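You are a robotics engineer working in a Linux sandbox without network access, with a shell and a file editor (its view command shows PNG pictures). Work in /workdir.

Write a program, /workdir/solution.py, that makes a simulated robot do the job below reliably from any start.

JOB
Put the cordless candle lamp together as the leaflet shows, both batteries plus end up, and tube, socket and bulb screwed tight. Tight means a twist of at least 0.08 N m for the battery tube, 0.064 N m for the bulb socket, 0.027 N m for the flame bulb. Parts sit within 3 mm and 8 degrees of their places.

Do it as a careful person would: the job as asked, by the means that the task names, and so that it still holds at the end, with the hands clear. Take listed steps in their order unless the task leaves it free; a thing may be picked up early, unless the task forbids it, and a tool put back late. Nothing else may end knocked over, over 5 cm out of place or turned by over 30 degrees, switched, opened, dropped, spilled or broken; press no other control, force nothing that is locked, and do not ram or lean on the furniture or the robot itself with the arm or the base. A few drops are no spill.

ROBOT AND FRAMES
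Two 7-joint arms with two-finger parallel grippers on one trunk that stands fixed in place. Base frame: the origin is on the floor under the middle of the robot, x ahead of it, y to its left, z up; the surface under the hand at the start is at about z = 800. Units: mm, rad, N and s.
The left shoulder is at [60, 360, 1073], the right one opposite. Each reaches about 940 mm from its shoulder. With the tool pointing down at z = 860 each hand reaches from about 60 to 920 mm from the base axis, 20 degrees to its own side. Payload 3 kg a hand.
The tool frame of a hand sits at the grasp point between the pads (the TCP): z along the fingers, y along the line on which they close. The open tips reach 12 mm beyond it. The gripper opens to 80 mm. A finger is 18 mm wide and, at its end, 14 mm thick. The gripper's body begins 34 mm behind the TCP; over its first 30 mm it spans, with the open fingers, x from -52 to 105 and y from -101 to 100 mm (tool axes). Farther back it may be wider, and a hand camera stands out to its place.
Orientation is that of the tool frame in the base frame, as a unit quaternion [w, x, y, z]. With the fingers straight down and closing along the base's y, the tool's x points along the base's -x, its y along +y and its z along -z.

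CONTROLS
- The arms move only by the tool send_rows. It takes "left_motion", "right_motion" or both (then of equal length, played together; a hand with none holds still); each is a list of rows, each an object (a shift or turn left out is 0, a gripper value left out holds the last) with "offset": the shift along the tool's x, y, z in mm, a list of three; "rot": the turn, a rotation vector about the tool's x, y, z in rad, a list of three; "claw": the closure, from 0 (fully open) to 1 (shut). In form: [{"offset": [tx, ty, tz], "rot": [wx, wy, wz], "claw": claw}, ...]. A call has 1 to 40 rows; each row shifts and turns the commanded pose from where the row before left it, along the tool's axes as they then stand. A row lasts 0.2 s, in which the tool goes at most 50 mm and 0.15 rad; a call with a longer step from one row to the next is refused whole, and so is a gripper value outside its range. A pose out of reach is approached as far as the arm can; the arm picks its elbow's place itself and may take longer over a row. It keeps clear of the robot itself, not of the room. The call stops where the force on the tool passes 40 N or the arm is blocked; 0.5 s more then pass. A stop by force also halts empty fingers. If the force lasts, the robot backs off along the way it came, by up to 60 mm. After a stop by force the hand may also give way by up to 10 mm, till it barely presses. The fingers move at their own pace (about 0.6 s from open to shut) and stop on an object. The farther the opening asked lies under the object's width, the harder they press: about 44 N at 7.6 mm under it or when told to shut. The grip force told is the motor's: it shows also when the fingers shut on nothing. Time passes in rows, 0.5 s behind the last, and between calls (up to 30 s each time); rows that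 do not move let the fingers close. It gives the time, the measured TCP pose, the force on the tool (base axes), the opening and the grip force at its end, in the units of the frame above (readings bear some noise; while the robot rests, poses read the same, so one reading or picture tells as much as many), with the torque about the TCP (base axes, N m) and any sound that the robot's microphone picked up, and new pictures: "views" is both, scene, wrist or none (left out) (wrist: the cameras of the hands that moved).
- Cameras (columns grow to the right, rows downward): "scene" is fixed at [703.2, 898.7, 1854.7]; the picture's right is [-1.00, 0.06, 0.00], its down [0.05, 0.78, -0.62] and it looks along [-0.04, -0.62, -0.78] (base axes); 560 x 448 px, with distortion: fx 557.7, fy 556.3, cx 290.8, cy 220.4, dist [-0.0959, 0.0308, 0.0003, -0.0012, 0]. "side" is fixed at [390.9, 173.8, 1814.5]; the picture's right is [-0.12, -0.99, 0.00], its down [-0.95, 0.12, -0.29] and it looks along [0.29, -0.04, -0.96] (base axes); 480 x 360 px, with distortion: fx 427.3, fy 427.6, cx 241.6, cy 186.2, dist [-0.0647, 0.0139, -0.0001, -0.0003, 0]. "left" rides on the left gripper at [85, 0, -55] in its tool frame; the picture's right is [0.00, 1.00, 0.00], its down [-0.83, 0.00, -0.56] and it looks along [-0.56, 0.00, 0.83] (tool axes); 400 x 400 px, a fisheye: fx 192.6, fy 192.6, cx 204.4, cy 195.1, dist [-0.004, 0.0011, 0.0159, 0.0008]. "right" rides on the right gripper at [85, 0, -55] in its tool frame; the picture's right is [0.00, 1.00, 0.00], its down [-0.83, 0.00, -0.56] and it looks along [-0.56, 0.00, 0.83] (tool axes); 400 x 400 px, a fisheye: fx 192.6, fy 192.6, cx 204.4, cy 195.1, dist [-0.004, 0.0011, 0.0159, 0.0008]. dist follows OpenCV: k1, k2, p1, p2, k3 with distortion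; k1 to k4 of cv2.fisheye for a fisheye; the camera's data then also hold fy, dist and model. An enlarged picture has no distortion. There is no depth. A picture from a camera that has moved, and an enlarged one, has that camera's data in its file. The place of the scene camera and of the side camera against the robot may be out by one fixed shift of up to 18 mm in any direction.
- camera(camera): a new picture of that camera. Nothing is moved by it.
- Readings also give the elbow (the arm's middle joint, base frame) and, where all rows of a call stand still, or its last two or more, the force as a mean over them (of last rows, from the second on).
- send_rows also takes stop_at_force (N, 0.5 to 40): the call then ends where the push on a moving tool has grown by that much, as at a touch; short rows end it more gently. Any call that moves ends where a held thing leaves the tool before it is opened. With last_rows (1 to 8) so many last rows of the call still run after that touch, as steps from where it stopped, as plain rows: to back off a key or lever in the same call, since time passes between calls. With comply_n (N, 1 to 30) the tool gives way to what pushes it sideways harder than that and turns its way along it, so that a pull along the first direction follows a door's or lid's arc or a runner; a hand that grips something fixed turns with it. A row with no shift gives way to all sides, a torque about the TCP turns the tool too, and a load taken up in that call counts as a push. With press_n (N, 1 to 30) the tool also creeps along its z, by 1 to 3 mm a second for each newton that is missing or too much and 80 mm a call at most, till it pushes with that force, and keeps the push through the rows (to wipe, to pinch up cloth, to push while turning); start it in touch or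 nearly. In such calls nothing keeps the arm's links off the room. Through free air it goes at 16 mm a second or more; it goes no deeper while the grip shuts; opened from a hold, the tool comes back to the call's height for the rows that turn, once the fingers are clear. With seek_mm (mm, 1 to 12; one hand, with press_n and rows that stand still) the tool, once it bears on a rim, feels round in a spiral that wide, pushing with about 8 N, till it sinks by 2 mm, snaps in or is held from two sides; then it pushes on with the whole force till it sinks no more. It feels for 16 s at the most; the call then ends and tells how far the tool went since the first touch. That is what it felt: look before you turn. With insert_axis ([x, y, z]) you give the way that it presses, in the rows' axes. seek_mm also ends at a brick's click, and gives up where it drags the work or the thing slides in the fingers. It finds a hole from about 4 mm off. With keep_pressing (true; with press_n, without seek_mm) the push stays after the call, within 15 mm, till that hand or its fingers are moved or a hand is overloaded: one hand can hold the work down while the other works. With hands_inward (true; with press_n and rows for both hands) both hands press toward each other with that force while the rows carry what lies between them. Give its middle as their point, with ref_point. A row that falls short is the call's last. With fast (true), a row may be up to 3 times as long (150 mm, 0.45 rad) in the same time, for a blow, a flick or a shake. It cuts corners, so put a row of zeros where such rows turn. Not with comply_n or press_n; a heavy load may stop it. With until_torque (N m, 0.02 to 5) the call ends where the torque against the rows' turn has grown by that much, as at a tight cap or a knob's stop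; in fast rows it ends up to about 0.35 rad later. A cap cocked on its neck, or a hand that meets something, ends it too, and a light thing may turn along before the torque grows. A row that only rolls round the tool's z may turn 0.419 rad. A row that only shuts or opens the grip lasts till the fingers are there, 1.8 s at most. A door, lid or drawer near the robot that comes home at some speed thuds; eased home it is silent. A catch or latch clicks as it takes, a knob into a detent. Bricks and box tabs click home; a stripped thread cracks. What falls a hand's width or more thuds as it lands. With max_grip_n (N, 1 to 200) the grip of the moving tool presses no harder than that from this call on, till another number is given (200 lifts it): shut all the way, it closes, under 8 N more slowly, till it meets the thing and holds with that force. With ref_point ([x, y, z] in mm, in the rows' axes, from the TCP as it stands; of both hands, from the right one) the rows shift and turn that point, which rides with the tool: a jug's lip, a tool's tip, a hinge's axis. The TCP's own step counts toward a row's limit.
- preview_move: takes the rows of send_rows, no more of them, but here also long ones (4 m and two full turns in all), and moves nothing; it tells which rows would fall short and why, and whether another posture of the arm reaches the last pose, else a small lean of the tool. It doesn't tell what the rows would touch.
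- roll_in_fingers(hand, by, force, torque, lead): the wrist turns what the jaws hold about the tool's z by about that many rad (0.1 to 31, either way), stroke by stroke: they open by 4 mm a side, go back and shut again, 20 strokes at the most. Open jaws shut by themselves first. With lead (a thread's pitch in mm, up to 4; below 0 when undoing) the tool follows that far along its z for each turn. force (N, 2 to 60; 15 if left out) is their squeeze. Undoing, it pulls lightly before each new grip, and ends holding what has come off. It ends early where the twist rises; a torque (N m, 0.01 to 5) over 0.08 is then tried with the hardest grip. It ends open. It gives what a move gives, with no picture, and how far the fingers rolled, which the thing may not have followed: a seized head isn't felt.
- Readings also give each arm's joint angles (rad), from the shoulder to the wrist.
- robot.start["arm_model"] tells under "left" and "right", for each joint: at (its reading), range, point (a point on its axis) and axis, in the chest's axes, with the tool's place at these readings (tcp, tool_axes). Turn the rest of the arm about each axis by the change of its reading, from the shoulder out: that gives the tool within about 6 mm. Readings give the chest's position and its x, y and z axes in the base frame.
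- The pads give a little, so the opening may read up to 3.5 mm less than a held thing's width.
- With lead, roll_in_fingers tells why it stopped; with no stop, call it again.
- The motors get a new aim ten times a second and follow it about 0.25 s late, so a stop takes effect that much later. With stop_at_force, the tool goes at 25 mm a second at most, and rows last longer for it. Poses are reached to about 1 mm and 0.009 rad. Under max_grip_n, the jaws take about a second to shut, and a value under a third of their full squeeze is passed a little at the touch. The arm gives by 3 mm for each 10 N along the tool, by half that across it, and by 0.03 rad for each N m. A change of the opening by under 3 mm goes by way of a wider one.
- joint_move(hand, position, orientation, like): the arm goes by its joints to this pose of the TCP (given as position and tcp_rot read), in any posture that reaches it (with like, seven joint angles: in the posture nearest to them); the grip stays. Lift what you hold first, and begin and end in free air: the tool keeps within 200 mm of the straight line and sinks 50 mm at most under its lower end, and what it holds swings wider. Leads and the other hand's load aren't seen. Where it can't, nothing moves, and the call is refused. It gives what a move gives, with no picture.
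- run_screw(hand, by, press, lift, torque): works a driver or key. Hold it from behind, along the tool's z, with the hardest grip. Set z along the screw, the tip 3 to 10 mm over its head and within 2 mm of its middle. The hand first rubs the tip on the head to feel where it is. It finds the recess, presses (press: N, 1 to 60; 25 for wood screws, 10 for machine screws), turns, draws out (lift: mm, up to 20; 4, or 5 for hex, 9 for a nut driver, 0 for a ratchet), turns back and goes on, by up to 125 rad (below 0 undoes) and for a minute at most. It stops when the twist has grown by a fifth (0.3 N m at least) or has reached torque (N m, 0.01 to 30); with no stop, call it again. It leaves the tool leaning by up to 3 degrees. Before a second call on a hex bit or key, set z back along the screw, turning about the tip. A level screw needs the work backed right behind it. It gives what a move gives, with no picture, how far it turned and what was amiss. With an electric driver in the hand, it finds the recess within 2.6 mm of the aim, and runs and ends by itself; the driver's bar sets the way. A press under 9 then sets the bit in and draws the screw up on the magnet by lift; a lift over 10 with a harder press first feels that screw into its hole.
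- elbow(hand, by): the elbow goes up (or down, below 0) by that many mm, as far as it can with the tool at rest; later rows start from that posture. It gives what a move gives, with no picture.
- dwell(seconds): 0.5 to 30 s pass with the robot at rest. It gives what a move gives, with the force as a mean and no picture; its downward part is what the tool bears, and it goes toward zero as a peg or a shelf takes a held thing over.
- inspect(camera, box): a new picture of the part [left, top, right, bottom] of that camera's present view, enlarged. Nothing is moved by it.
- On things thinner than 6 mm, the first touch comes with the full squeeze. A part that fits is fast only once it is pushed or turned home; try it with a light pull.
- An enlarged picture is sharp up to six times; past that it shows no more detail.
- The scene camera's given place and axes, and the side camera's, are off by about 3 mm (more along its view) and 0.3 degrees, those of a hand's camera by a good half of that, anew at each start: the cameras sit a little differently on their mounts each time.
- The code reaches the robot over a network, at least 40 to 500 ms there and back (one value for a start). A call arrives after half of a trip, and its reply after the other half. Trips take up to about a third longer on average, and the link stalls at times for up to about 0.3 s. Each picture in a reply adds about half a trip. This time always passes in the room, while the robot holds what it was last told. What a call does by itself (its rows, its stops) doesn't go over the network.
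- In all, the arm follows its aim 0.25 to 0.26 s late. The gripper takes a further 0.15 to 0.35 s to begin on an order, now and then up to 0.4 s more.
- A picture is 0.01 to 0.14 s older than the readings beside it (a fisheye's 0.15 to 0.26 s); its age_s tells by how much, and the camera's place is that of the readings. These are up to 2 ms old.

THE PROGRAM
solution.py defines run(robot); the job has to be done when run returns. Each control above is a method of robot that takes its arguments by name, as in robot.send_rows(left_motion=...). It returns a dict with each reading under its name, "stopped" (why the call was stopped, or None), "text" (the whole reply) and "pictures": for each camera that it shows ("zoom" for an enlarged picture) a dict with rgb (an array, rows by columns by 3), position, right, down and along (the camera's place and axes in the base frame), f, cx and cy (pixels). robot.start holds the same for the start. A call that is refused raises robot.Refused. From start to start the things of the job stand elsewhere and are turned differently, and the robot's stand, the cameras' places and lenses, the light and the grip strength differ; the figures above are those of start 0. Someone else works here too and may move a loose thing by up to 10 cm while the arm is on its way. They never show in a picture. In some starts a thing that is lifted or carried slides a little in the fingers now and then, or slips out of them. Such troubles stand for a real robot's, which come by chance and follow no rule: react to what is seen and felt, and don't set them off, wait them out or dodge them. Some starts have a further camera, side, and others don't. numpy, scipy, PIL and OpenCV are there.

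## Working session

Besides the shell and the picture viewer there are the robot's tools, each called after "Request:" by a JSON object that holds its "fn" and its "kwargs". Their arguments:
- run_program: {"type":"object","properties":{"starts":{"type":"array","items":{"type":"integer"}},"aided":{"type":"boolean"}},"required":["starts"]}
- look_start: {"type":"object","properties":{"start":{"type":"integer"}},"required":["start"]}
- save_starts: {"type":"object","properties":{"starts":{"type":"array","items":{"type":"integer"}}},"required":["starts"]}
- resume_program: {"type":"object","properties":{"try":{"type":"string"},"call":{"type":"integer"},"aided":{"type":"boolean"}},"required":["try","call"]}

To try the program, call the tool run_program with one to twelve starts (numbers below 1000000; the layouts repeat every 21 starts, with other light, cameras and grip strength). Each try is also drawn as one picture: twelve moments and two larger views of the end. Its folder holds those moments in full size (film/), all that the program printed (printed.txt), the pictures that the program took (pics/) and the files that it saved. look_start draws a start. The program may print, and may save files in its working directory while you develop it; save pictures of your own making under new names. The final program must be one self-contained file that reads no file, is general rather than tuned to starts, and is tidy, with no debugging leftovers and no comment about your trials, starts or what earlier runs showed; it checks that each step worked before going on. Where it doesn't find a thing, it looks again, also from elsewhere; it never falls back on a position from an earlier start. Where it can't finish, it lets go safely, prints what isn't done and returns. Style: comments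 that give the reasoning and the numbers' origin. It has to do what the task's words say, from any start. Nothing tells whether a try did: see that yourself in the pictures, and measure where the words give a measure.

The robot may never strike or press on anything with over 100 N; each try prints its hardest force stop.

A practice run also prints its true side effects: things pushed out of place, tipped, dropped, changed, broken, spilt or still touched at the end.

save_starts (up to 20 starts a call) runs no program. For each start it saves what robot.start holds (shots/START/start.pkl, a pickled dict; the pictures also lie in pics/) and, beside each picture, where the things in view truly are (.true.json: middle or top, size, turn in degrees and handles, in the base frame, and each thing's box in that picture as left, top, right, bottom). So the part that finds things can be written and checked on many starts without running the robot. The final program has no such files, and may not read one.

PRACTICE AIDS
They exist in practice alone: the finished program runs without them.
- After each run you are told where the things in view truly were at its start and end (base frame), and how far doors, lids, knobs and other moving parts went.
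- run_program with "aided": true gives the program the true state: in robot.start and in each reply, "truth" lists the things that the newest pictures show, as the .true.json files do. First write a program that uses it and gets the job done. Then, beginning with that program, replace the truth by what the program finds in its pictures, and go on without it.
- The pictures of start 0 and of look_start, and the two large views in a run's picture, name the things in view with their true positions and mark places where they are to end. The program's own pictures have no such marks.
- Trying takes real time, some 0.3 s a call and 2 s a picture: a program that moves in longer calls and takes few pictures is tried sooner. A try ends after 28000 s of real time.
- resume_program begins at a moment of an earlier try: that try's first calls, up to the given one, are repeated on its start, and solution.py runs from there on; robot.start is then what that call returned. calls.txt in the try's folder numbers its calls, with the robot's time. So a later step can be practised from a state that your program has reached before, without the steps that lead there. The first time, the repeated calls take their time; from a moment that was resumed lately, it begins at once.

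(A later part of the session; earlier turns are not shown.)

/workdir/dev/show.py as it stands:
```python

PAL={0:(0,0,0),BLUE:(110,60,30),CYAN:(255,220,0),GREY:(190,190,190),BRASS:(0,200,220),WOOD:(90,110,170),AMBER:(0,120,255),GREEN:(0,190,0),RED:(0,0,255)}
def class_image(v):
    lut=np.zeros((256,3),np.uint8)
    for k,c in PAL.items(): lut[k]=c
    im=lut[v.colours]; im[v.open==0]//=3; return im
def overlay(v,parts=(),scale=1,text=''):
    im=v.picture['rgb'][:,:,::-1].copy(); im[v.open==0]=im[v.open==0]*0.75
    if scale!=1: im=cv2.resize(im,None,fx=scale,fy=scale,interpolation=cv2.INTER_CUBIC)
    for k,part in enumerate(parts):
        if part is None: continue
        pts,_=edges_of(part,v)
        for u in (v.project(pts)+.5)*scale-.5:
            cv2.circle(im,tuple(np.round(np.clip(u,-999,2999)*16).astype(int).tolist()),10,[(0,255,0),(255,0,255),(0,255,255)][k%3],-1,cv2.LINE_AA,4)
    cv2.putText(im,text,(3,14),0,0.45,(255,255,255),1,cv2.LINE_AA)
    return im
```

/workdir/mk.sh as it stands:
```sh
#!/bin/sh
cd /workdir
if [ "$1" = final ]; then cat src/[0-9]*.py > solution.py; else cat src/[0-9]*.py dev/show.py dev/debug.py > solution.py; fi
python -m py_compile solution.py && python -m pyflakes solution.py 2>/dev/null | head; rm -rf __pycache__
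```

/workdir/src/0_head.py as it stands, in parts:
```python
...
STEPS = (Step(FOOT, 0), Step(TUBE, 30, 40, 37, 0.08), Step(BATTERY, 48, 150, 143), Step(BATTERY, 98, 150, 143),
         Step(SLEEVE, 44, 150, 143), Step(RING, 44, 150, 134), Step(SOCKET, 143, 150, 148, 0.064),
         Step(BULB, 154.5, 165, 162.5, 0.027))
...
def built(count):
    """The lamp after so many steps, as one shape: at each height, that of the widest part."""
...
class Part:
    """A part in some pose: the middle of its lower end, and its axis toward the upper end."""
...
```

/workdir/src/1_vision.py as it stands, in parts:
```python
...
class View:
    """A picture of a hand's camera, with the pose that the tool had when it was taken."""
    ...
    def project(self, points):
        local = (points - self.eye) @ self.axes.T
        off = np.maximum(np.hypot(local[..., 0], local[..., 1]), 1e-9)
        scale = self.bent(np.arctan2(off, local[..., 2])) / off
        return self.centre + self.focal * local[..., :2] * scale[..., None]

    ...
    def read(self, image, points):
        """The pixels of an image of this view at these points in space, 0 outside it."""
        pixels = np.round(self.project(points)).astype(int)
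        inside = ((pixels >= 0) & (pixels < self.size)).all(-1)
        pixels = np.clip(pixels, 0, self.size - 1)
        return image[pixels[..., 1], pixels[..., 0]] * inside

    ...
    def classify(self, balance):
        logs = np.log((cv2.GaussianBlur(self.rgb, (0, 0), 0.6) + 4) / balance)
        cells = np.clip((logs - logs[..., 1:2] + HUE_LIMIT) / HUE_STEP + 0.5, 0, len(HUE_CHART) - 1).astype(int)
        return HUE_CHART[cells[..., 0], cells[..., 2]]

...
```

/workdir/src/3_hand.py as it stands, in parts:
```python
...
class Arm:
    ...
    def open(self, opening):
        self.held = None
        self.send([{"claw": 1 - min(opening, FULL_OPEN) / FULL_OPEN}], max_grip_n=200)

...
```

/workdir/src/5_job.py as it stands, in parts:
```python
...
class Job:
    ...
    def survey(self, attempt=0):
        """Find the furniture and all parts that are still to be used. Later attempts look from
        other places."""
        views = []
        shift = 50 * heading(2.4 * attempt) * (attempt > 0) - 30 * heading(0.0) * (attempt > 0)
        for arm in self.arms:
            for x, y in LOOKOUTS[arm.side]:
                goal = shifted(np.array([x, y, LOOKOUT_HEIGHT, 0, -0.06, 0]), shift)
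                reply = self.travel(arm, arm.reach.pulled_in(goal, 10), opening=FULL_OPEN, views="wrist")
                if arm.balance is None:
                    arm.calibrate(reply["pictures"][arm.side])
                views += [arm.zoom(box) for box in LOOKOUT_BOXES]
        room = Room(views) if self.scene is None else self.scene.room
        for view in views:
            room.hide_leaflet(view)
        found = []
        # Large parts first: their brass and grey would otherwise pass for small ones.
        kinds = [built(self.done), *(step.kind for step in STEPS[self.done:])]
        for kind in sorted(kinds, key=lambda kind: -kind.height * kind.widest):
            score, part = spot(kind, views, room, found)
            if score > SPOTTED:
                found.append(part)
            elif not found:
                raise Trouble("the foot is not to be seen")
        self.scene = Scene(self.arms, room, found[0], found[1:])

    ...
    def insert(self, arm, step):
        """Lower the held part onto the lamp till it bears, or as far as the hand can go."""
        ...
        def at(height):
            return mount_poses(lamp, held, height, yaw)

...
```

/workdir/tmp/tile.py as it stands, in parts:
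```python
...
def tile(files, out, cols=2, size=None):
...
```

```bash
cd /workdir && grep -v "  \. " runs/016_start2/log.txt | head -14 | cut -c1-200; grep -v "  \. " runs/016_start0/log.txt | head -40 | cut -c1-200
```

```text
  0     0 > survey
 20    28 spot battery tube in v1+7 0.91 [635.7  72.5 800. ] [0. 0. 1.] err [-0.3 -0.5  0. ] tilt 0/0
 20    28 spot foot in v1+7 0.89 [726.6  51.1 800. ] [0. 0. 1.] err [0.6 0.1 0. ] tilt 0/0
 20    28 spot candle sleeve in v1+7 0.80 [766.8 -51.5 800. ] [0. 0. 1.] err [-0.2  0.5  0. ] tilt 0/0
 20    28 spot flame bulb in v1+7 0.66 [684.2 -65.7 800. ] [0. 0. 1.] err [ 0.2 -1.7  0.5] tilt 0/0
 20    28 spot holly ring in v1+7 0.66 [723.5 359.1 800. ] [0. 0. 1.] err [ 0.5  0.1 -0.5] tilt 0/0
 20    28 spot battery in v1+7 0.88 [ 819.8 -225.8  800. ] [0. 0. 1.] err [-0.2  1.2  0. ] tilt 0/0
 20    28 spot battery in v1+7 0.87 [ 662.  -233.7  800. ] [0. 0. 1.] err [0.  0.3 0. ] tilt 0/0
 20    28 spot bulb socket in v1+7 0.88 [647.9 175.4 800. ] [0. 0. 1.] err [0.9 0.4 0. ] tilt 0/0
 20    28 > place_foot
 20    28 > add battery tube
 20    28 > fetch battery tube
 20    28 ! trouble in fetch no battery tube is to be seen
 20    28 ! trouble in add no battery tube is to be seen
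  0     0 > survey
 20    26 spot battery tube in v1+7 0.85 [872.8 -24.1 800. ] [0. 0. 1.] err [ 1.8 -0.1  0. ] tilt 0/0
 20    26 spot foot in v1+7 0.82 [711.7   6.7 800. ] [0. 0. 1.] err [-0.3 -0.3  0. ] tilt 0/0
 20    26 spot candle sleeve in v1+7 0.73 [ 651.6 -124.3  800. ] [0. 0. 1.] err [-0.4 -1.3  0. ] tilt 0/0
 20    26 spot flame bulb in v1+7 0.70 [ 844.1 -326.   800. ] [0. 0. 1.] err [0.1 0.  0.5] tilt 0/0
 20    26 spot holly ring in v1+7 0.66 [730.3 352.8 800. ] [0. 0. 1.] err [-0.7 -0.2 -0.5] tilt 0/0
 20    26 spot battery in v1+7 0.93 [627.1 111.8 800. ] [0. 0. 1.] err [ 0.1 -0.2  0. ] tilt 0/0
 20    26 spot battery in v1+7 0.88 [ 800.4 -183.5  800. ] [0. 0. 1.] err [-0.6 -0.5  0. ] tilt 0/0
 20    26 spot bulb socket in v1+7 0.86 [632.9 164.3 800. ] [0. 0. 1.] err [-0.1  0.3  0. ] tilt 0/0
 20    26 > place_foot
 24    69 > grip right battery tube [871.44, -24.67, 909.6, 0.19, -0.49, 3.52]
 26    71 #1 v10 fit_place battery tube moved [-1.4  0.2  0. ] s=0.45 like=0.90/1.00 err [0.4 0.1 0. ] tilt 0/0 local [-72.4  -2.  126.7] -30.1
 32    81 > set_down right 
 35    88 #2 v11 fit_slide battery tube moved [ 2.1 -3.6 -7.3] s=0.19 like=0.46/0.42 err [ 14.5 -24.4  -1. ] tilt 29/0 local [ -0.   0. 118.] 0.0
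 35    88 #3 v11 fit_swing battery tube moved [-0.2  0.3  0.1] s=0.48 like=0.50/0.92 err [ 0.4 -0.4  0.4] tilt 0/0 local [-53.2  -0.   95.2] -29.6
 40    96 #4 v12 fit_place battery tube moved [ 0.1 -0.3  0. ] s=0.46 like=0.75/1.00 err [ 0.3 -0.3  0. ] tilt 0/0 local [-71.6   0.2 127.4] -29.7
 40    96 > add battery tube
 40    96 > fetch battery tube
 40    96 ! trouble in fetch no battery tube is to be seen
 40    96 ! trouble in add no battery tube is to be seen
 40    96 > survey 
 58   121 spot battery tube in v13+7 0.86 [793.3 -83.5 800. ] [0. 0. 1.] err [ 1.3 -0.5  0. ] tilt 0/0
 58   121 spot foot in v13+7 0.81 [711.9   6.8 800. ] [0. 0. 1.] err [-0.1 -0.2  0. ] tilt 0/0
 58   121 spot candle sleeve in v13+7 0.71 [ 651.8 -124.3  800. ] [0. 0. 1.] err [-0.2 -1.3  0. ] tilt 0/0
 58   121 spot flame bulb in v13+7 0.71 [ 843.4 -326.   800. ] [0. 0. 1.] err [-0.6 -0.   0.5] tilt 0/0
 58   121 spot holly ring in v13+7 0.66 [730.4 351.8 800. ] [0. 0. 1.] err [-0.6 -1.2 -0.5] tilt 0/0
 58   121 spot battery in v13+7 0.92 [627.2 112.  800. ] [0. 0. 1.] err [ 0.2 -0.   0. ] tilt 0/0
 58   121 spot battery in v13+7 0.88 [ 800.1 -183.5  800. ] [0. 0. 1.] err [-0.9 -0.5  0. ] tilt 0/0
 58   121 spot bulb socket in v13+7 0.85 [632.9 163.4 800. ] [0. 0. 1.] err [-0.1 -0.6  0. ] tilt 0/0
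 58   121 > add battery tube
 58   121 > fetch battery tube
 58   121 ! trouble in fetch no battery tube is to be seen
 58   121 ! trouble in add no battery tube is to be seen
 58   121 > survey 
 78   151 spot battery tube in v21+7 0.89 [793.2 -82.8 800. ] [0. 0. 1.] err [1.2 0.2 0. ] tilt 0/0
 78   151 spot foot in v21+7 0.84 [712.3   6.9 800. ] [0. 0. 1.] err [ 0.3 -0.1  0. ] tilt 0/0
 78   151 spot candle sleeve in v21+7 0.78 [ 651.7 -122.1  800. ] [0. 0. 1.] err [-0.3  0.9  0. ] tilt 0/0
 78   151 spot flame bulb in v21+7 0.72 [ 844.1 -325.9  800. ] [0. 0. 1.] err [0.1 0.1 0.5] tilt 0/0
 78   151 spot holly ring in v21+7 0.67 [730.4 353.2 800. ] [0. 0. 1.] err [-0.6  0.2 -0.5] tilt 0/0
 78   151 spot battery in v21+7 0.85 [626.6 112.2 800. ] [0. 0. 1.] err [-0.4  0.2  0. ] tilt 0/0
```

```bash
cd /workdir && python - <<'EOF'
p=open('src/5_job.py').read()
p=p.replace('''        kinds = [built(self.done), *(step.kind for step in STEPS[self.done:])]
        for kind in sorted(kinds, key=lambda kind: -kind.height * kind.widest):
''','''        kinds = sorted((step.kind for step in STEPS[self.done:]), key=lambda kind: -kind.height * kind.widest)
        for kind in (built(self.done), *kinds):
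''')
open('src/5_job.py','w').write(p)
EOF
./mk.sh; cat > tmp/sheet.py <<'EOF'
import sys,glob; sys.path.insert(0,'/workdir/tmp'); from tile import tile
d=glob.glob('/workdir/runs/'+sys.argv[1])[-1]
tile([f'{d}/f{int(n):03d}.jpg' for n in sys.argv[3:]],'/workdir/tmp/a.png',int(sys.argv[2]))
EOF
```

```text
(no output)
```

Request:
{"fn": "run_program", "kwargs": {"starts": [2,5,0], "aided": true}}

```text
start 2: the program ran to its end; ended at 400 s after 211 calls; force stops 0; side effects: none; picture: runs/017_start2/film.png
truly, at the start (base frame, mm): weighted lamp foot middle [726.0, 51.0, 820.0], turned -175.0 degrees; battery middle [662.0, -234.0, 825.0], turned -30.0 degrees; battery middle [820.0, -227.0, 825.0], turned -5.0 degrees; candle sleeve middle [767.0, -52.0, 848.0], turned -21.0 degrees; holly ring middle [723.0, 359.0, 808.0], turned 109.0 degrees; battery tube middle [636.0, 73.0, 860.0], turned -145.0 degrees; bulb socket middle [647.0, 175.0, 811.0], turned 56.0 degrees; flame bulb middle [684.0, -64.0, 829.0], turned 52.0 degrees; drilled parts block middle [730.0, -200.0, 810.0], turned -90.0 degrees
truly, at the end (base frame, mm): weighted lamp foot middle [732.0, 49.0, 820.0], turned 162.0 degrees; battery middle [733.0, 49.0, 923.0], turned 99.0 degrees; battery middle [732.0, 49.0, 873.0], turned 98.0 degrees; candle sleeve middle [732.0, 49.0, 892.0], turned 96.0 degrees; holly ring middle [723.0, 359.0, 808.0], turned 109.0 degrees; battery tube middle [732.0, 49.0, 890.0], turned -157.0 degrees; bulb socket middle [647.0, 175.0, 811.0], turned 56.0 degrees; flame bulb middle [684.0, -64.0, 829.0], turned 52.0 degrees
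truly, parts that move: top wrapping sideboard drawer slides from 0 (shut) to 308 (open) mm: 0 at the start, 0 to 0 on the way, 0 at the end; right wrapping sideboard door turns from 0 (shut) to 108 (open) degrees: 0 at the start, 0 to 0 on the way, 0 at the end; middle wrapping sideboard drawer slides from 0 (shut) to 308 (open) mm: 0 at the start, 0 to 0 on the way, 0 at the end
holly ring: the holly ring is not where it was
holly ring: the holly ring is not where it was
holly ring: the holly ring is not where it was
Not done: the holly ring is not where it was
robot time 399 s, calls 211, real 378 s

start 5: the program ran to its end; ended at 195 s after 114 calls; force stops 0; side effects: lamp tube is still touched; picture: runs/017_start5/film.png
truly, at the start (base frame, mm): weighted lamp foot middle [694.0, -80.0, 820.0], turned 140.0 degrees; battery middle [606.0, -380.0, 825.0], turned 35.0 degrees; battery middle [757.0, -235.0, 825.0], turned 28.0 degrees; candle sleeve middle [598.0, -8.0, 848.0], turned -86.0 degrees; holly ring middle [582.0, -133.0, 808.0], turned -93.0 degrees; battery tube middle [578.0, 98.0, 860.0], turned -167.0 degrees; bulb socket middle [641.0, 187.0, 811.0], turned 104.0 degrees; flame bulb middle [596.0, -207.0, 829.0], turned 53.0 degrees; leaflet middle [787.0, 229.0, 933.0], turned -88.0 degrees; drilled parts block middle [680.0, -300.0, 810.0], turned -90.0 degrees; top wrapping sideboard drawer middle [674.0, 250.0, 630.0], slid to 0.0 (shut 0.0, open 308.0)
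truly, at the end (base frame, mm): weighted lamp foot middle [451.0, -480.0, 1011.0], turned -65.0 degrees; battery middle [606.0, -380.0, 825.0], turned 35.0 degrees; battery middle [757.0, -235.0, 825.0], turned 28.0 degrees; candle sleeve middle [598.0, -8.0, 848.0], turned -86.0 degrees; holly ring middle [582.0, -133.0, 808.0], turned -93.0 degrees; battery tube middle [451.0, -480.0, 1081.0], turned -33.0 degrees; bulb socket middle [641.0, 187.0, 811.0], turned 104.0 degrees; flame bulb middle [596.0, -207.0, 829.0], turned 53.0 degrees; tissue box middle [729.0, 601.0, 836.0], turned -72.0 degrees; drilled parts block middle [680.0, -300.0, 810.0], turned -90.0 degrees
truly, parts that move: top wrapping sideboard drawer slides from 0 (shut) to 308 (open) mm: 0 at the start, 0 to 0 on the way, 0 at the end
battery tube: the battery tube does not get tight
battery tube: the foot is not where it was
battery tube: the foot is not where it was
Not done: the foot is not where it was
robot time 195 s, calls 114, real 213 s

start 0: the program ran to its end; ended at 371 s after 189 calls; force stops 0; side effects: lamp wreath is still touched; picture: runs/017_start0/film.png
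truly, at the start (base frame, mm): weighted lamp foot middle [712.0, 7.0, 820.0], turned -61.0 degrees; battery middle [801.0, -183.0, 825.0], turned -78.0 degrees; battery middle [627.0, 112.0, 825.0], turned 124.0 degrees; candle sleeve middle [652.0, -123.0, 848.0], turned -138.0 degrees; holly ring middle [731.0, 353.0, 808.0], turned 167.0 degrees; battery tube middle [871.0, -24.0, 860.0], turned 111.0 degrees; bulb socket middle [633.0, 164.0, 811.0], turned 15.0 degrees; flame bulb middle [844.0, -326.0, 829.0], turned 154.0 degrees; drilled parts block middle [730.0, -250.0, 810.0], turned -90.0 degrees; leaflet middle [889.0, 270.0, 933.0], turned -90.0 degrees
truly, at the end (base frame, mm): weighted lamp foot middle [715.0, 10.0, 820.0], turned -66.0 degrees; battery middle [715.0, 11.0, 923.0], turned -8.0 degrees; battery middle [716.0, 11.0, 873.0], turned 96.0 degrees; candle sleeve middle [716.0, 10.0, 892.0], turned -137.0 degrees; holly ring middle [443.0, 479.0, 1126.0], turned -173.0 degrees; battery tube middle [715.0, 10.0, 890.0], turned 23.0 degrees; bulb socket middle [633.0, 164.0, 811.0], turned 15.0 degrees; flame bulb middle [844.0, -326.0, 829.0], turned 154.0 degrees
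truly, parts that move: top wrapping sideboard drawer slides from 0 (shut) to 308 (open) mm: 0 at the start, 0 to 0 on the way, 0 at the end; middle wrapping sideboard drawer slides from 0 (shut) to 308 (open) mm: 0 at the start, 0 to 0 on the way, 0 at the end
battery: the battery does not go on
holly ring: the holly ring is not to be made out in the fingers
holly ring: the holly ring is not to be made out in the fingers
holly ring: the holly ring is not to be made out in the fingers
Not done: the holly ring is not to be made out in the fingers
robot time 371 s, calls 189, real 360 s
```

```bash
cd /workdir && sed -n '/> add battery tube/,/> fetch battery$/p' runs/017_start2/log.txt | cut -c1-250 | head -90
```

```text
 20    28 > add battery tube
 20    28 > fetch battery tube
 21    28   . preview every row is in reach
 22    49   . l n=17 {'views': 'wrist'} [635.5  74.2 952.9] F [-0.1  0.1 -0.7] Tz -0.01 w 38.6 j7 -0.76 
 22    49 > grip left battery tube [635.86, 72.46, 910.0, -0.0, -0.0, -1.33]
 23    51   . l n=3  [635.9  72.9 947.4] F [0.7 0.5 0.3] Tz -0.02 w 38.6 j7 -0.76 
 24    51 #1 v10 fit_place battery tube moved [0.  0.9 0. ] s=0.58 like=0.92/1.00 err [-0.1  0.3  0. ] tilt 0/0 local [  0.3  -0.1 147. ] -0.1
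 25    53   . l n=4  [635.9  72.8 934.7] F [-0.2 -0.4 -0.1] Tz 0.02 w 38.6 j7 -0.76 
 26    54   . l n=2  [635.7  73.9 935. ] F [-0.3 -0.7 -0.3] Tz 0.02 w 38.6 j7 -0.76 
 27    55   . l n=2  [635.6  73.9 935. ] F [-0.6  0.5  0.1] Tz 0.04 w 38.6 j7 -0.76 
 28    56   . l n=2  [635.   72.6 934.9] F [ 0.  -1.1 -0.5] Tz -0.01 w 38.6 j7 -0.75 
 29    58   . l n=7 {'stop_at_force': 4.0} [635.7  73.5 909.2] F [-0.3 -0.1 -0.5] Tz 0.02 w 38.6 j7 -0.74 
 30    60   . l n=1 {'max_grip_n': 30.0} [635.6  73.5 909.4] F [-1.   0.4  0.4] Tz 0.02 w 18.7 j7 -0.74 
 30    60 > insert left battery tube
 31    60   . preview every row is in reach
 32    66   . l n=23  [737.7  25.3 964.4] F [-0.2  0.9 -0.6] Tz 0.01 w 18.7 j7 -0.58 
 33    66 #2 v11 fit_slide battery tube moved [ 0.  -0.   0.7] s=0.51 like=0.67/0.91 err [-0.2  0.5  0.5] tilt 0/0 local [ -0.    0.  108.7] -0.0
 33    66 #3 v11 fit_swing battery tube moved [-0.1  0.2  0.8] s=0.51 like=0.68/0.91 err [-0.3  0.6  0.6] tilt 0/0 local [ -0.    0.  108.6] -0.1
 33    66 #4 v11 fit_place foot moved [-0.4 -0.1  0. ] s=0.55 like=0.87/0.92 err [-0.  -0.5  0. ] tilt 0/0 local [ 27.    0.2 164.4] -0.3
 34    69   . l n=5  [726.   50.8 955.9] F [-0.2  0.3 -0.6] Tz -0.02 w 18.7 j7 -0.59 
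 35    70   . l n=3  [725.9  51.2 951.8] F [-0.1  0.4  0.4] Tz 0.00 w 18.7 j7 -0.59 
 36    71   . l n=2  [726.1  50.3 951.7] F [-0.7 -0.8 -1.3] Tz -0.02 w 18.7 j7 -0.59 
 37    73   . l n=7 {'stop_at_force': 4.0} [726.2  50.4 943.3] F [-0.5  0.8 -2.1] Tz 0.01 w 18.7 j7 -0.58 
 38    74   . l n=3 {'stop_at_force': 4.0} [726.2  50.4 943.3] F [0.7 0.9 0.1] Tz -0.02 w 18.7 j7 -0.58 ["stopped in row 2 (left hand): the force on the tool changed by as much as was asked; the commanded pose now lies on the row's line, as far along
 38    74 > screw left battery tube
 39    78   . l n=8 {'press_n': 10.0, 'until_torque': 0.16} [726.8  50.3 942.8] F [-1.  -0.4  7.8] Tz 0.04 w 18.7 j7 -3.05 
 40    79   . l n=1 {'max_grip_n': 200} [726.9  50.2 942.9] F [-0.9 -0.2  0.4] Tz 0.02 w 39.7 j7 -3.05 
 41    83   . l n=14  [725.6  50.8 937.1] F [ 0.3  0.  -0.4] Tz -0.03 w 39.7 j7 1.69 
 42    84   . l n=3  [727.3  49.7 944.9] F [ 1.   0.5 -0.3] Tz 0.00 w 39.7 j7 1.68 
 43    85   . l n=2  [727.1  50.7 944.9] F [ 1.2 -0.5  0.2] Tz -0.03 w 39.7 j7 1.68 
 44    86   . l n=2  [727.1  50.6 944.8] F [ 1.  -0.3 -0.2] Tz -0.03 w 39.7 j7 1.68 
 45    88   . l n=2  [726.2  49.6 944.4] F [ 0.4 -0.7  0. ] Tz 0.03 w 39.7 j7 1.68 
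 46    89   . l n=1 {'max_grip_n': 30.0} [726.2  49.7 944.5] F [ 0.5 -0.1  0. ] Tz -0.03 w 18.5 j7 1.68 
 47    94   . l n=14 {'press_n': 10.0, 'until_torque': 0.16} [727.6  49.7 943.5] F [-1.1  2.2  9. ] Tz -0.03 w 18.5 j7 -3.05 
 48    96   . l n=1 {'max_grip_n': 200} [727.6  49.7 943.5] F [-0.3  0.5 -0.8] Tz 0.02 w 38.9 j7 -3.05 
 49    99   . l n=14  [726.4  49.7 937.4] F [ 0.1 -0.5  0. ] Tz -0.03 w 38.9 j7 1.69 
 50   100   . l n=3  [727.8  50.  943.5] F [ 0.8  0.2 -0.3] Tz -0.02 w 38.9 j7 1.68 
 51   102   . l n=2  [727.9  49.9 942.5] F [-0.3 -0.9 -1.2] Tz 0.02 w 38.9 j7 1.68 
 52   103   . l n=2  [727.5  48.6 942.5] F [-0.1 -0.6  0.1] Tz 0.00 w 38.9 j7 1.68 
 53   104   . l n=2  [727.   49.7 942.6] F [-0.6 -0.1 -1.1] Tz 0.01 w 38.9 j7 1.68 
 54   106   . l n=1 {'max_grip_n': 30.0} [726.9  49.7 942.6] F [-0.9  0.1 -0.1] Tz -0.01 w 18.1 j7 1.68 
 55   110   . l n=14 {'press_n': 10.0, 'until_torque': 0.16} [727.8  49.9 941.4] F [-1.   1.7  8.5] Tz -0.01 w 18.1 j7 -3.05 
 56   112   . l n=1 {'max_grip_n': 200} [727.8  49.9 941.5] F [-1.  -0.5  0.1] Tz 0.01 w 39.2 j7 -3.05 
 57   116   . l n=14  [727.1  49.7 935.6] F [-1.  -0.3  0.2] Tz -0.04 w 39.2 j7 1.68 
 58   117   . l n=3  [728.1  49.  942.1] F [0.4 0.1 0.1] Tz 0.03 w 39.2 j7 1.68 
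 59   118   . l n=2  [727.7  50.2 942.2] F [-0.4 -0.6 -1.2] Tz 0.01 w 39.2 j7 1.68 
 60   119   . l n=1 {'max_grip_n': 30.0} [727.5  50.1 942.1] F [-0.7  0.3 -0.1] Tz 0.01 w 18.6 j7 1.68 
 61   124   . l n=14 {'press_n': 10.0, 'until_torque': 0.16} [728.5  50.3 940.8] F [-0.4  2.3  8.7] Tz -0.03 w 18.6 j7 -3.05 
 62   126   . l n=1 {'max_grip_n': 200} [728.5  50.3 940.8] F [ 0.1 -0.8  0. ] Tz 0.00 w 39.5 j7 -3.05 
 63   129   . l n=14  [727.8  50.5 934.4] F [0.1 0.7 0.7] Tz 0.01 w 39.5 j7 1.68 
 64   130   . l n=3  [727.7  50.2 940.2] F [-0.3 -0.2  1.2] Tz -0.02 w 39.5 j7 1.68 
 65   132   . l n=2  [728.9  50.4 940.2] F [-0.3  0.3  1. ] Tz 0.01 w 39.5 j7 1.68 
 66   133   . l n=2  [728.8  50.4 940.3] F [0.8 0.9 0.4] Tz 0.02 w 39.5 j7 1.68 
 67   134   . l n=1 {'max_grip_n': 30.0} [728.7  50.4 940.2] F [-1.8 -0.4 -0.2] Tz 0.00 w 18.6 j7 1.68 
 68   136   . l n=14 {'press_n': 10.0, 'until_torque': 0.16} [731.   51.9 939.4] F [ 1.7 -0.3  0.7] Tz 0.03 w 18.2 j7 0.50 ['stopped in row 5 (left hand): the torque grew by the amount asked; the commanded pose is now the measured one']
 69   137   . l n=2 {'press_n': 10.0} [731.1  50.2 939.4] F [-1.2 -0.1  8.3] Tz 0.00 w 18.2 j7 0.45 
 70   138   . l n=2 {'press_n': 10.0} [731.2  50.3 939.4] F [-1.1 -0.5 11.1] Tz 0.13 w 18.2 j7 0.42 
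 71   140   . l n=2 {'press_n': 10.0} [731.2  50.3 939.3] F [-1.9 -0.2 11.7] Tz 0.13 w 18.2 j7 0.38 
 72   142   . l n=1 {'max_grip_n': 200} [731.2  50.3 939.3] F [-0.6  0.3 -0.3] Tz 0.01 w 39.1 j7 0.38 
 73   143   . l n=5  [730.4  51.7 932.3] F [-0.2  0.6  0. ] Tz -0.04 w 39.1 j7 1.67 
 74   145   . l n=3  [730.8  50.6 940.4] F [0.4 0.  0.2] Tz -0.01 w 39.1 j7 1.67 
 75   146   . l n=2  [731.8  49.7 940.3] F [-0.1 -0.3  0.4] Tz 0.03 w 39.1 j7 1.67 
 76   147   . l n=2  [730.5  50.5 940.5] F [-0.2  0.5 -0.2] Tz -0.01 w 39.1 j7 1.67 
 77   148   . l n=2  [732.   49.9 940.2] F [0.1 0.8 0.2] Tz 0.03 w 39.1 j7 1.67 
 78   150   . l n=1 {'max_grip_n': 30.0} [732.1  50.1 940.2] F [-0.8  0.9  0.1] Tz 0.05 w 18.9 j7 1.67 
 79   151   . l n=14 {'press_n': 10.0, 'until_torque': 0.16} [732.7  49.2 940.2] F [0.8 0.2 1.2] Tz 0.02 w 18.9 j7 1.38 ['stopped in row 2 (left hand): the torque grew by the amount asked; the commanded pose is now the measured one']
 80   152   . l n=2 {'press_n': 10.0} [732.9  49.1 940.1] F [-2.7  1.6 10.7] Tz 0.13 w 18.9 j7 1.35 
 81   154   . l n=2 {'press_n': 10.0} [733.1  49.2 940.1] F [-2.4 -0.6 10.2] Tz 0.23 w 18.9 j7 1.31 
 82   155   . l n=2 {'press_n': 10.0} [733.2  49.4 940. ] F [-0.5  1.4  9.9] Tz 0.20 w 18.9 j7 1.27 
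 83   156   . l n=1 {'max_grip_n': 200} [733.1  49.5 939.9] F [0.3 0.3 0. ] Tz 0.04 w 38.8 j7 1.27 
 83   156 > confirm left battery tube
 84   158   . l n=6  [731.4  49.6 969.9] F [-0.6  0.  -0.2] Tz -0.01 w 38.8 j7 1.28 
 85   160   . l n=3  [734.1  49.4 978. ] F [-0.5  0.   0.6] Tz -0.01 w 38.8 j7 1.28 
 86   160 #5 v12 fit_place lamp moved [-0.4 -0.3  0. ] s=0.58 like=0.73/1.00 err [-0.2  0.1  0. ] tilt 0/0 local [  0.4   1.6 178.1] -0.2
 86   160 #6 v12 fit_slide battery tube moved [0. 0. 0.] s=0.52 like=0.27/1.00 err [-0.2  0.1  0. ] tilt 0/0 local [  0.5   1.5 148. ] -0.2
 86   160 > add battery
 86   160 > fetch battery
```

```bash
cd /workdir && sed -n '/> screw/,/does not get/p' runs/017_start5/log.txt | grep "press_n\|trouble" | cut -c1-330 | head -30
```

```text
 40    75   . r n=7 {'press_n': 10.0, 'until_torque': 0.16} [693.9 -80.  943.2] F [-2.  -1.3  9.8] Tz -0.04 w 18.3 j7 1.66 
 45    87   . r n=14 {'press_n': 10.0, 'until_torque': 0.16} [693.8 -80.  942.1] F [-0.8 -0.6  9.2] Tz 0.02 w 18.7 j7 1.67 
 53   102   . r n=14 {'press_n': 10.0, 'until_torque': 0.16} [694.  -79.8 941.7] F [-3.7 -1.  10.9] Tz 0.00 w 18.6 j7 1.68 
 61   118   . r n=14 {'press_n': 10.0, 'until_torque': 0.16} [694.3 -79.9 940.1] F [-2.3 -2.4  9.9] Tz 0.00 w 18.1 j7 1.68 
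 69   130   . r n=14 {'press_n': 10.0, 'until_torque': 0.16} [694.5 -79.6 939.1] F [ 1.4 -0.6  0.3] Tz 0.02 w 18.3 j7 -1.80 ['stopped in row 5 (right hand): the torque grew by the amount asked; the commanded pose is now the measured one']
 70   132   . r n=2 {'press_n': 10.0} [694.9 -79.7 939. ] F [-3.2 -2.4 10.3] Tz 0.07 w 18.3 j7 -1.76 
 71   132   . r n=2 {'press_n': 10.0} [694.9 -79.6 939. ] F [-3.  -3.6 10.4] Tz 0.13 w 18.3 j7 -1.73 
 72   134   . r n=2 {'press_n': 10.0} [694.8 -79.5 939. ] F [-2.9 -3.4  9.8] Tz 0.09 w 18.3 j7 -1.69 
 77   141   . r n=14 {'press_n': 10.0, 'until_torque': 0.16} [696.5 -81.3 939.4] F [ 0.1 -0.7 -0.4] Tz 0.03 w 18.6 j7 -2.83 ['stopped in row 2 (right hand): the torque grew by the amount asked; the commanded pose is now the measured one']
 78   142   . r n=2 {'press_n': 10.0} [696.8 -81.1 939.3] F [-4.4 -1.4 12.9] Tz 0.06 w 18.6 j7 -2.80 
 79   143   . r n=2 {'press_n': 10.0} [696.9 -81.  939.2] F [-0.7 -0.3  9.8] Tz 0.03 w 18.4 j7 -2.76 
 80   144   . r n=2 {'press_n': 10.0} [697.2 -81.  939. ] F [-3.4 -0.8 10.7] Tz 0.10 w 18.4 j7 -2.72 
 85   150   . r n=14 {'press_n': 10.0, 'until_torque': 0.16} [697.4 -80.3 939.4] F [-0.8  1.   1.2] Tz 0.08 w 18.5 j7 -2.88 ['stopped in row 2 (right hand): the torque grew by the amount asked; the commanded pose is now the measured one']
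 86   152   . r n=2 {'press_n': 10.0} [697.7 -80.2 939.4] F [-3.1 -2.  11.8] Tz 0.06 w 18.5 j7 -2.85 
 87   152   . r n=2 {'press_n': 10.0} [697.9 -80.1 939.3] F [-1.3 -1.7  9.1] Tz 0.05 w 18.5 j7 -2.81 
 88   154   . r n=2 {'press_n': 10.0} [698.  -80.1 939.3] F [-1.5  0.2  9.9] Tz -0.01 w 18.5 j7 -2.77 
 96   163   . r n=14 {'press_n': 10.0, 'until_torque': 0.16} [697.5 -79.6 939.6] F [-1.2  0.   0.6] Tz 0.08 w 18.4 j7 -2.88 ['stopped in row 2 (right hand): the torque grew by the amount asked; the commanded pose is now the measured one']
 97   164   . r n=2 {'press_n': 10.0} [697.9 -79.6 939.6] F [-2.4 -2.1 10.7] Tz 0.03 w 18.6 j7 -2.85 
 98   165   . r n=2 {'press_n': 10.0} [698.  -79.7 939.5] F [-0.5  0.   7.6] Tz 0.04 w 18.4 j7 -2.81 
 99   166   . r n=2 {'press_n': 10.0} [698.2 -79.7 939.3] F [-0.8 -0.3  9.4] Tz 0.02 w 18.3 j7 -2.77 
106   175 ! trouble in screw the battery tube does not get tight
```

```bash
cd /workdir && grep -v "  \. " runs/017_start0/log.txt | sed -n '10,200p' | grep -v "> add\|> fetch\|> conf\|> screw\|in add" | cut -c1-170 | head -60; grep -B4 -A3 seek_mm runs/017_start0/log.txt | cut -c1-420
```

```text
 20    26 > place_foot
 24    61 > grip right battery tube [871.86, -23.07, 909.6, 0.19, -0.49, 3.52]
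 26    63 #1 v10 fit_place battery tube moved [-1.8 -1.3  0. ] s=0.46 like=0.90/1.00 err [0.5 0.2 0. ] tilt 0/0 local [-74.6  -0.2 127.5] -30.0
 32    73 > insert right battery tube
 35    80 #2 v11 fit_slide battery tube moved [ 2.1 -4.  -7.7] s=0.17 like=-0.01/0.93 err [ 13.7 -25.2  -1.3] tilt 30/0 local [ -0.    0.  118.4] -0.0
 35    80 #3 v11 fit_swing battery tube moved [-0.6  1.2  0. ] s=0.42 like=0.57/0.91 err [-0.1  0.2 -0.1] tilt 0/0 local [-54.8   0.   94.3] -30.6
 35    80 #4 v11 fit_place foot moved [-0.2  0.1  0. ] s=0.51 like=0.86/0.88 err [-0.3  0.2  0. ] tilt 0/0 local [-58.   -0.4 156.2] -30.5
 44    97 > grip right battery tube [711.4, 7.61, 944.02, -0.0, 0.0, 3.81]
 46    98 #5 v12 fit_place battery tube moved [ 0.8 -0.2  0. ] s=0.47 like=0.47/1.00 err [0.2 0.4 0. ] tilt 0/0 local [  1.    0.  147.2] 0.2
 92   182 #6 v13 fit_place lamp moved [1.3 0.4 0. ] s=0.53 like=0.80/1.00 err [ 0.5 -0.3  0. ] tilt 0/0 local [  0.7   0.  176.4] -0.4
 92   182 #7 v13 fit_slide battery tube moved [0.  0.  0.7] s=0.51 like=0.41/1.00 err [ 0.5 -0.3  0.7] tilt 0/0 local [  0.9  -0.  145.6] -0.4
 94   189 > grip right battery [627.29, 112.02, 846.0, 0.0, -0.0, 1.56]
 96   191 #8 v15 fit_place battery moved [-0.1 -0.1  0. ] s=0.46 like=0.96/1.00 err [ 0.2 -0.1  0. ] tilt 0/0 local [-0.1  1.1 76.8] -0.1
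100   199 > insert right battery
103   204 #9 v16 fit_slide battery moved [0.  0.  0.3] s=0.39 like=0.86/0.83 err [ 0.1 -1.2  0.2] tilt 0/0 local [-0.  -0.  45.7] -0.0
103   204 #10 v16 fit_swing battery moved [ 0.9  2.4 -1.4] s=0.44 like=0.88/0.83 err [ 1.1  1.4 -1.6] tilt 0/0 local [-3.  -0.  47.4] -0.4
103   204 #11 v16 fit_place lamp moved [-0.3 -0.3  0. ] s=0.50 like=0.89/0.72 err [ 0.3 -0.6  0. ] tilt 0/0 local [ 17.6   0.1 210.9] -0.3
110   222 #12 v17 fit_place lamp moved [-1.6 -3.9  0. ] s=0.54 like=0.80/1.00 err [ 0.2 -0.7  0. ] tilt 0/0 local [  2.5   0.5 176.6] 0.4
110   222 #13 v17 fit_slide battery moved [0. 0. 0.] s=0.00 like=0.11/1.00 err [ 0.2 -0.7  0. ] tilt 0/0 local [  2.2   0.6 128.6] 0.4
112   227 > grip right battery [799.6, -183.47, 846.0, 0.0, -0.0, 0.05]
114   230 #14 v19 fit_place battery moved [ 1.2 -0.3  0. ] s=0.49 like=0.87/1.00 err [-0.2 -0.7  0. ] tilt 0/0 local [-1.2 -0.3 76.8] 0.0
120   238 > insert right battery
123   245 #15 v20 fit_slide battery moved [ 0.  -0.  -0.1] s=0.30 like=0.86/0.86 err [-0.1  0.2 -0.7] tilt 0/0 local [ 0.   0.  46.6] 0.0
123   245 #16 v20 fit_swing battery moved [ 0.8  3.9 -3.8] s=0.36 like=0.88/0.90 err [ 0.8  4.5 -4.4] tilt 2/0 local [-3.8 -0.  50.3] 1.5
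123   245 #17 v20 fit_place lamp moved [-0.1 -0.   0. ] s=0.49 like=0.89/0.79 err [ 0.1 -0.7  0. ] tilt 0/0 local [ 18.8   0.8 211. ] -0.1
132   274 ! trouble in insert the battery does not go on
132   274 > insert right battery
135   277 #18 v21 fit_slide battery moved [-0.  -0.1  4.6] s=0.44 like=0.87/0.83 err [ 0.4  0.3 -0.2] tilt 1/2 local [-0.  -0.  45.6] -0.0
135   277 #19 v21 fit_swing battery moved [-0.4 -1.   1.3] s=0.44 like=0.87/0.83 err [ 2.   4.6 -3.6] tilt 3/2 local [-2.8 -0.  48.9] 4.0
135   277 #20 v21 fit_place lamp moved [0.2 0.2 0. ] s=0.54 like=0.90/0.72 err [0.3 0.4 0. ] tilt 0/0 local [ 19.7  -0.9 214.9] 1.5
143   289 #21 v22 fit_place lamp moved [ 0.1 -0.4  0. ] s=0.52 like=0.80/1.00 err [0.5 0.  0. ] tilt 0/0 local [  0.8  -1.1 176.2] 0.1
143   289 #22 v22 fit_slide battery moved [0. 0. 0.] s=0.00 like=0.11/1.00 err [ 0.5 -1.   0. ] tilt 0/0 local [ 0.6 -0.9 78.2] 0.1
147   301 > grip left candle sleeve [651.7, -124.24, 887.0, -0.0, -0.0, -1.37]
149   303 #23 v24 fit_place candle sleeve moved [0.8 0.5 0. ] s=0.60 like=0.95/1.00 err [ 0.5 -0.8  0. ] tilt 0/0 local [  0.    0.8 123.2] -0.0
155   313 > insert left candle sleeve
158   318 #24 v25 fit_slide candle sleeve moved [-0.  -0.   0.1] s=0.61 like=0.92/0.92 err [ 0.  -1.1  0.1] tilt 0/0 local [-0.   0.  87.8] -0.0
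158   318 #25 v25 fit_swing candle sleeve moved [-0.1  0.4 -0.2] s=0.61 like=0.91/0.92 err [ 0.1 -1.3 -0.2] tilt 1/0 local [ 0.1  0.  88.1] 0.4
158   318 #26 v25 fit_place lamp moved [0. 0. 0.] s=0.63 like=0.77/0.91 err [0.5 0.  0. ] tilt 0/0 local [ 24.2  -1.7 254. ] -0.2
168   337 #27 v26 fit_place lamp moved [-0.   0.6  0. ] s=0.59 like=0.75/1.00 err [ 0.9 -0.1  0. ] tilt 0/0 local [  1.5  -0.6 177. ] 0.2
168   337 #28 v26 fit_slide candle sleeve moved [0.  0.  0.9] s=0.63 like=0.95/1.00 err [-0.1 -0.1  0.9] tilt 0/0 local [  1.4  -0.7 132.1] 0.2
170   342 > grip left holly ring [730.63, 351.92, 813.5, -0.0, -0.0, -0.35]
172   344 #29 v28 fit_place holly ring moved [ 6.7 -1.8  0. ] s=0.30 like=0.36/1.00 err [ 6.4 -2.9 -0.5] tilt 0/0 local [-7.3  0.6 41.4] 0.0
178   353 > insert left holly ring
181   359 #30 v29 fit_slide holly ring moved [-0. -0.  1.] s=0.26 like=0.30/0.81 err [ 1.  -6.3  0.4] tilt 0/0 local [-0.   0.  12.5] -0.0
181   359 #31 v29 fit_swing holly ring moved [-1.   4.2 -1.8] s=0.24 like=0.85/0.85 err [-0.2 -0.9 -2.6] tilt 14/0 local [ 3.8  0.  15.3] -13.8
181   359 ! trouble in insert the holly ring is not to be made out in the fingers
181   359 > insert left holly ring
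184   362 #32 v30 fit_slide holly ring moved [-0.  -0.   0.8] s=0.25 like=0.30/0.80 err [ 1.3 -7.2  0.8] tilt 0/0 local [ 0.  -0.  12.7] -0.0
184   362 #33 v30 fit_swing holly ring moved [-1.2  5.4 -3.3] s=0.19 like=0.47/0.85 err [ 0.4 -2.7 -3.4] tilt 3/0 local [ 5.   0.  16.8] 3.2
184   362 ! trouble in insert the holly ring is not to be made out in the fingers
184   362 > insert left holly ring
187   365 #34 v31 fit_slide holly ring moved [-0. -0.  1.] s=0.26 like=0.30/0.80 err [ 1.3 -6.7  0.3] tilt 0/0 local [-0.   0.  12.5] -0.0
187   365 #35 v31 fit_swing holly ring moved [-0.7  3.1 -2.5] s=0.24 like=0.83/0.85 err [ 0.2 -1.6 -3.7] tilt 20/0 local [ 2.7 -0.  16. ] -20.1
187   365 ! trouble in insert the holly ring is not to be made out in the fingers
189   371 END
103   204 #11 v16 fit_place lamp moved [-0.3 -0.3  0. ] s=0.50 like=0.89/0.72 err [ 0.3 -0.6  0. ] tilt 0/0 local [ 17.6   0.1 210.9] -0.3
104   206   . r n=5  [ 714.     7.5 1005.6] F [ 0.3 -0.6 -0.9] Tz 0.00 w 13.0 j7 -0.65 
105   207   . r n=3  [ 714.2    7.6 1000.6] F [ 0.8 -0.8 -0.7] Tz 0.01 w 13.0 j7 -0.64 
106   209   . r n=10 {'stop_at_force': 4.0} [714.4   8.  996. ] F [ 0.4 -0.5  0.4] Tz 0.01 w 13.0 j7 -0.64 ["stopped in row 6 (right hand): the force on the tool changed by as much as was asked; the commanded pose now lies on the row's line, as far along as the tool got"]
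107   219   . r n=2 {'press_n': 6, 'seek_mm': 3.5} [715.6  11.  962.4] F [-0.1 -0.3  1.3] Tz -0.03 w 13.0 j7 -0.63 ['the right tool went since the first touch: [1.3, 3.2, -33.5]', 'stopped in row 2 (right hand): it sank and bears again, or is held from two sides; the commanded pose is now the measured one']
108   220   . r n=1 {'max_grip_n': 200} [715.6  11.1 962.4] F [ 0.1 -0.3 -0.6] Tz 0.00 w 34.2 j7 -0.63 
108   220 > confirm right battery
109   222   . r n=4  [716.3  11.2 976.8] F [ 0.5 -0.3  0.3] Tz 0.01 w 34.2 j7 -0.64 
--
126   249   . r n=2  [ 714.     5.7 1003.2] F [ 0.9  0.1 -0.6] Tz -0.03 w 13.3 j7 -0.81 
127   250   . r n=2  [ 714.1    4.5 1003.1] F [ 0.6  0.9 -0.5] Tz 0.00 w 13.3 j7 -0.82 
128   252   . r n=2  [ 715.     5.6 1002.7] F [ 0.   0.2 -0.5] Tz 0.00 w 13.3 j7 -0.81 
129   254   . r n=9 {'stop_at_force': 4.0} [714.5   5.4 996.8] F [ 0.5 -1.1  0.7] Tz 0.00 w 13.3 j7 -0.81 ["stopped in row 7 (right hand): the force on the tool changed by as much as was asked; the commanded pose now lies on the row's line, as far along as the tool got"]
130   271   . r n=2 {'press_n': 6, 'seek_mm': 3.5} [707.6   0.6 995.8] F [ 0.7 -1.7  6.4] Tz -0.01 w 13.3 j7 -0.81 ['the right tool went since the first touch: [-6.8, -4.7, -0.8]']
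131   272   . r n=4  [ 706.6    1.9 1007.4] F [ 0.   0.3 -0.4] Tz 0.01 w 13.3 j7 -0.81 
132   274   . r n=3  [ 707.8    0.6 1010.6] F [ 0.2 -0.6 -1.1] Tz -0.01 w 13.3 j7 -0.81 
132   274 ! trouble in insert the battery does not go on
```

```bash
cd /workdir && cat > tmp/lib.py <<'EOF'
import glob,pickle,time,sys,os
exec(''.join(open(f).read() for f in sorted(glob.glob('/workdir/src/[0-9]*.py'))+['/workdir/dev/show.py']))
np.set_printoptions(precision=1,suppress=True,linewidth=200)
sys.path.insert(0,'/workdir/tmp'); from tile import tile
def rundir(p): return sorted(glob.glob('/workdir/runs/'+p))[-1]
def unflat(t): return t and Part(built(t[0]) if isinstance(t[0], int) else {s.kind.name: s.kind for s in STEPS}[t[0]], t[1], t[2])
def load_view(d,n):
    D=pickle.load(open(f'{d}/v{n:03d}.pkl','rb')); v=View.__new__(View); v.__dict__.update(D['view'])
    v.rgb=v.picture['rgb'].astype(np.float32); v.slopes={}; v.colours=v.classify(v.balance); v.truth=D['truth']; return v
def load_fit(d,n):
    F=pickle.load(open(f'{d}/f{n:03d}.pkl','rb')); v=load_view(d,F['view'])
    v.open=np.unpackbits(F['open']).reshape(v.open.shape)
    return v,unflat(F['part']),unflat(F['found']),[[unflat(p) for p in x] if isinstance(x,list) else x for x in F['args']]
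TRUE_NAME = {'foot': 'weighted lamp foot', 'lamp': 'weighted lamp foot'}
def true_of(v,part):
    T=[t for t in v.truth or [] if t['name']==TRUE_NAME.get(part.kind.name,part.kind.name)]
    mid=part.at(20.0) if part.kind.name=='lamp' else part.middle
    return min(T,key=lambda t:np.linalg.norm(mid-t['centre']),default=None),mid
def crop(v,im,pts,scale,size=400,margin=8):
    u=(v.project(pts)+.5)*scale; c=(u.min(0)+u.max(0))/2; h=np.ptp(u,axis=0).max()/2+margin*scale
    M=np.array([[size/2/h,0,-(c[0]-h)*size/2/h],[0,size/2/h,-(c[1]-h)*size/2/h]])
    return cv2.warpAffine(im,M,(size,size),flags=cv2.INTER_CUBIC)
EOF
cat > tmp/s1.py <<'EOF'
exec(open('/workdir/tmp/lib.py').read())
d=rundir(sys.argv[1]); ims=[]
for n in sys.argv[3:]:
    v,p,f,a=load_fit(d,abs(int(n)))
    im=overlay(v,[f] if int(n)>0 else [],3); im=np.clip(255*(im/255.)**0.7,0,255).astype(np.uint8)
    ims.append(crop(v,im,f.skin,3))
tile(ims,'/workdir/tmp/a.png',int(sys.argv[2]))
EOF
python tmp/s1.py 017_start0 4 9 -9 15 16 -13 -22 8 -8 29 -29 30 -30
```

```text
(no output)
```

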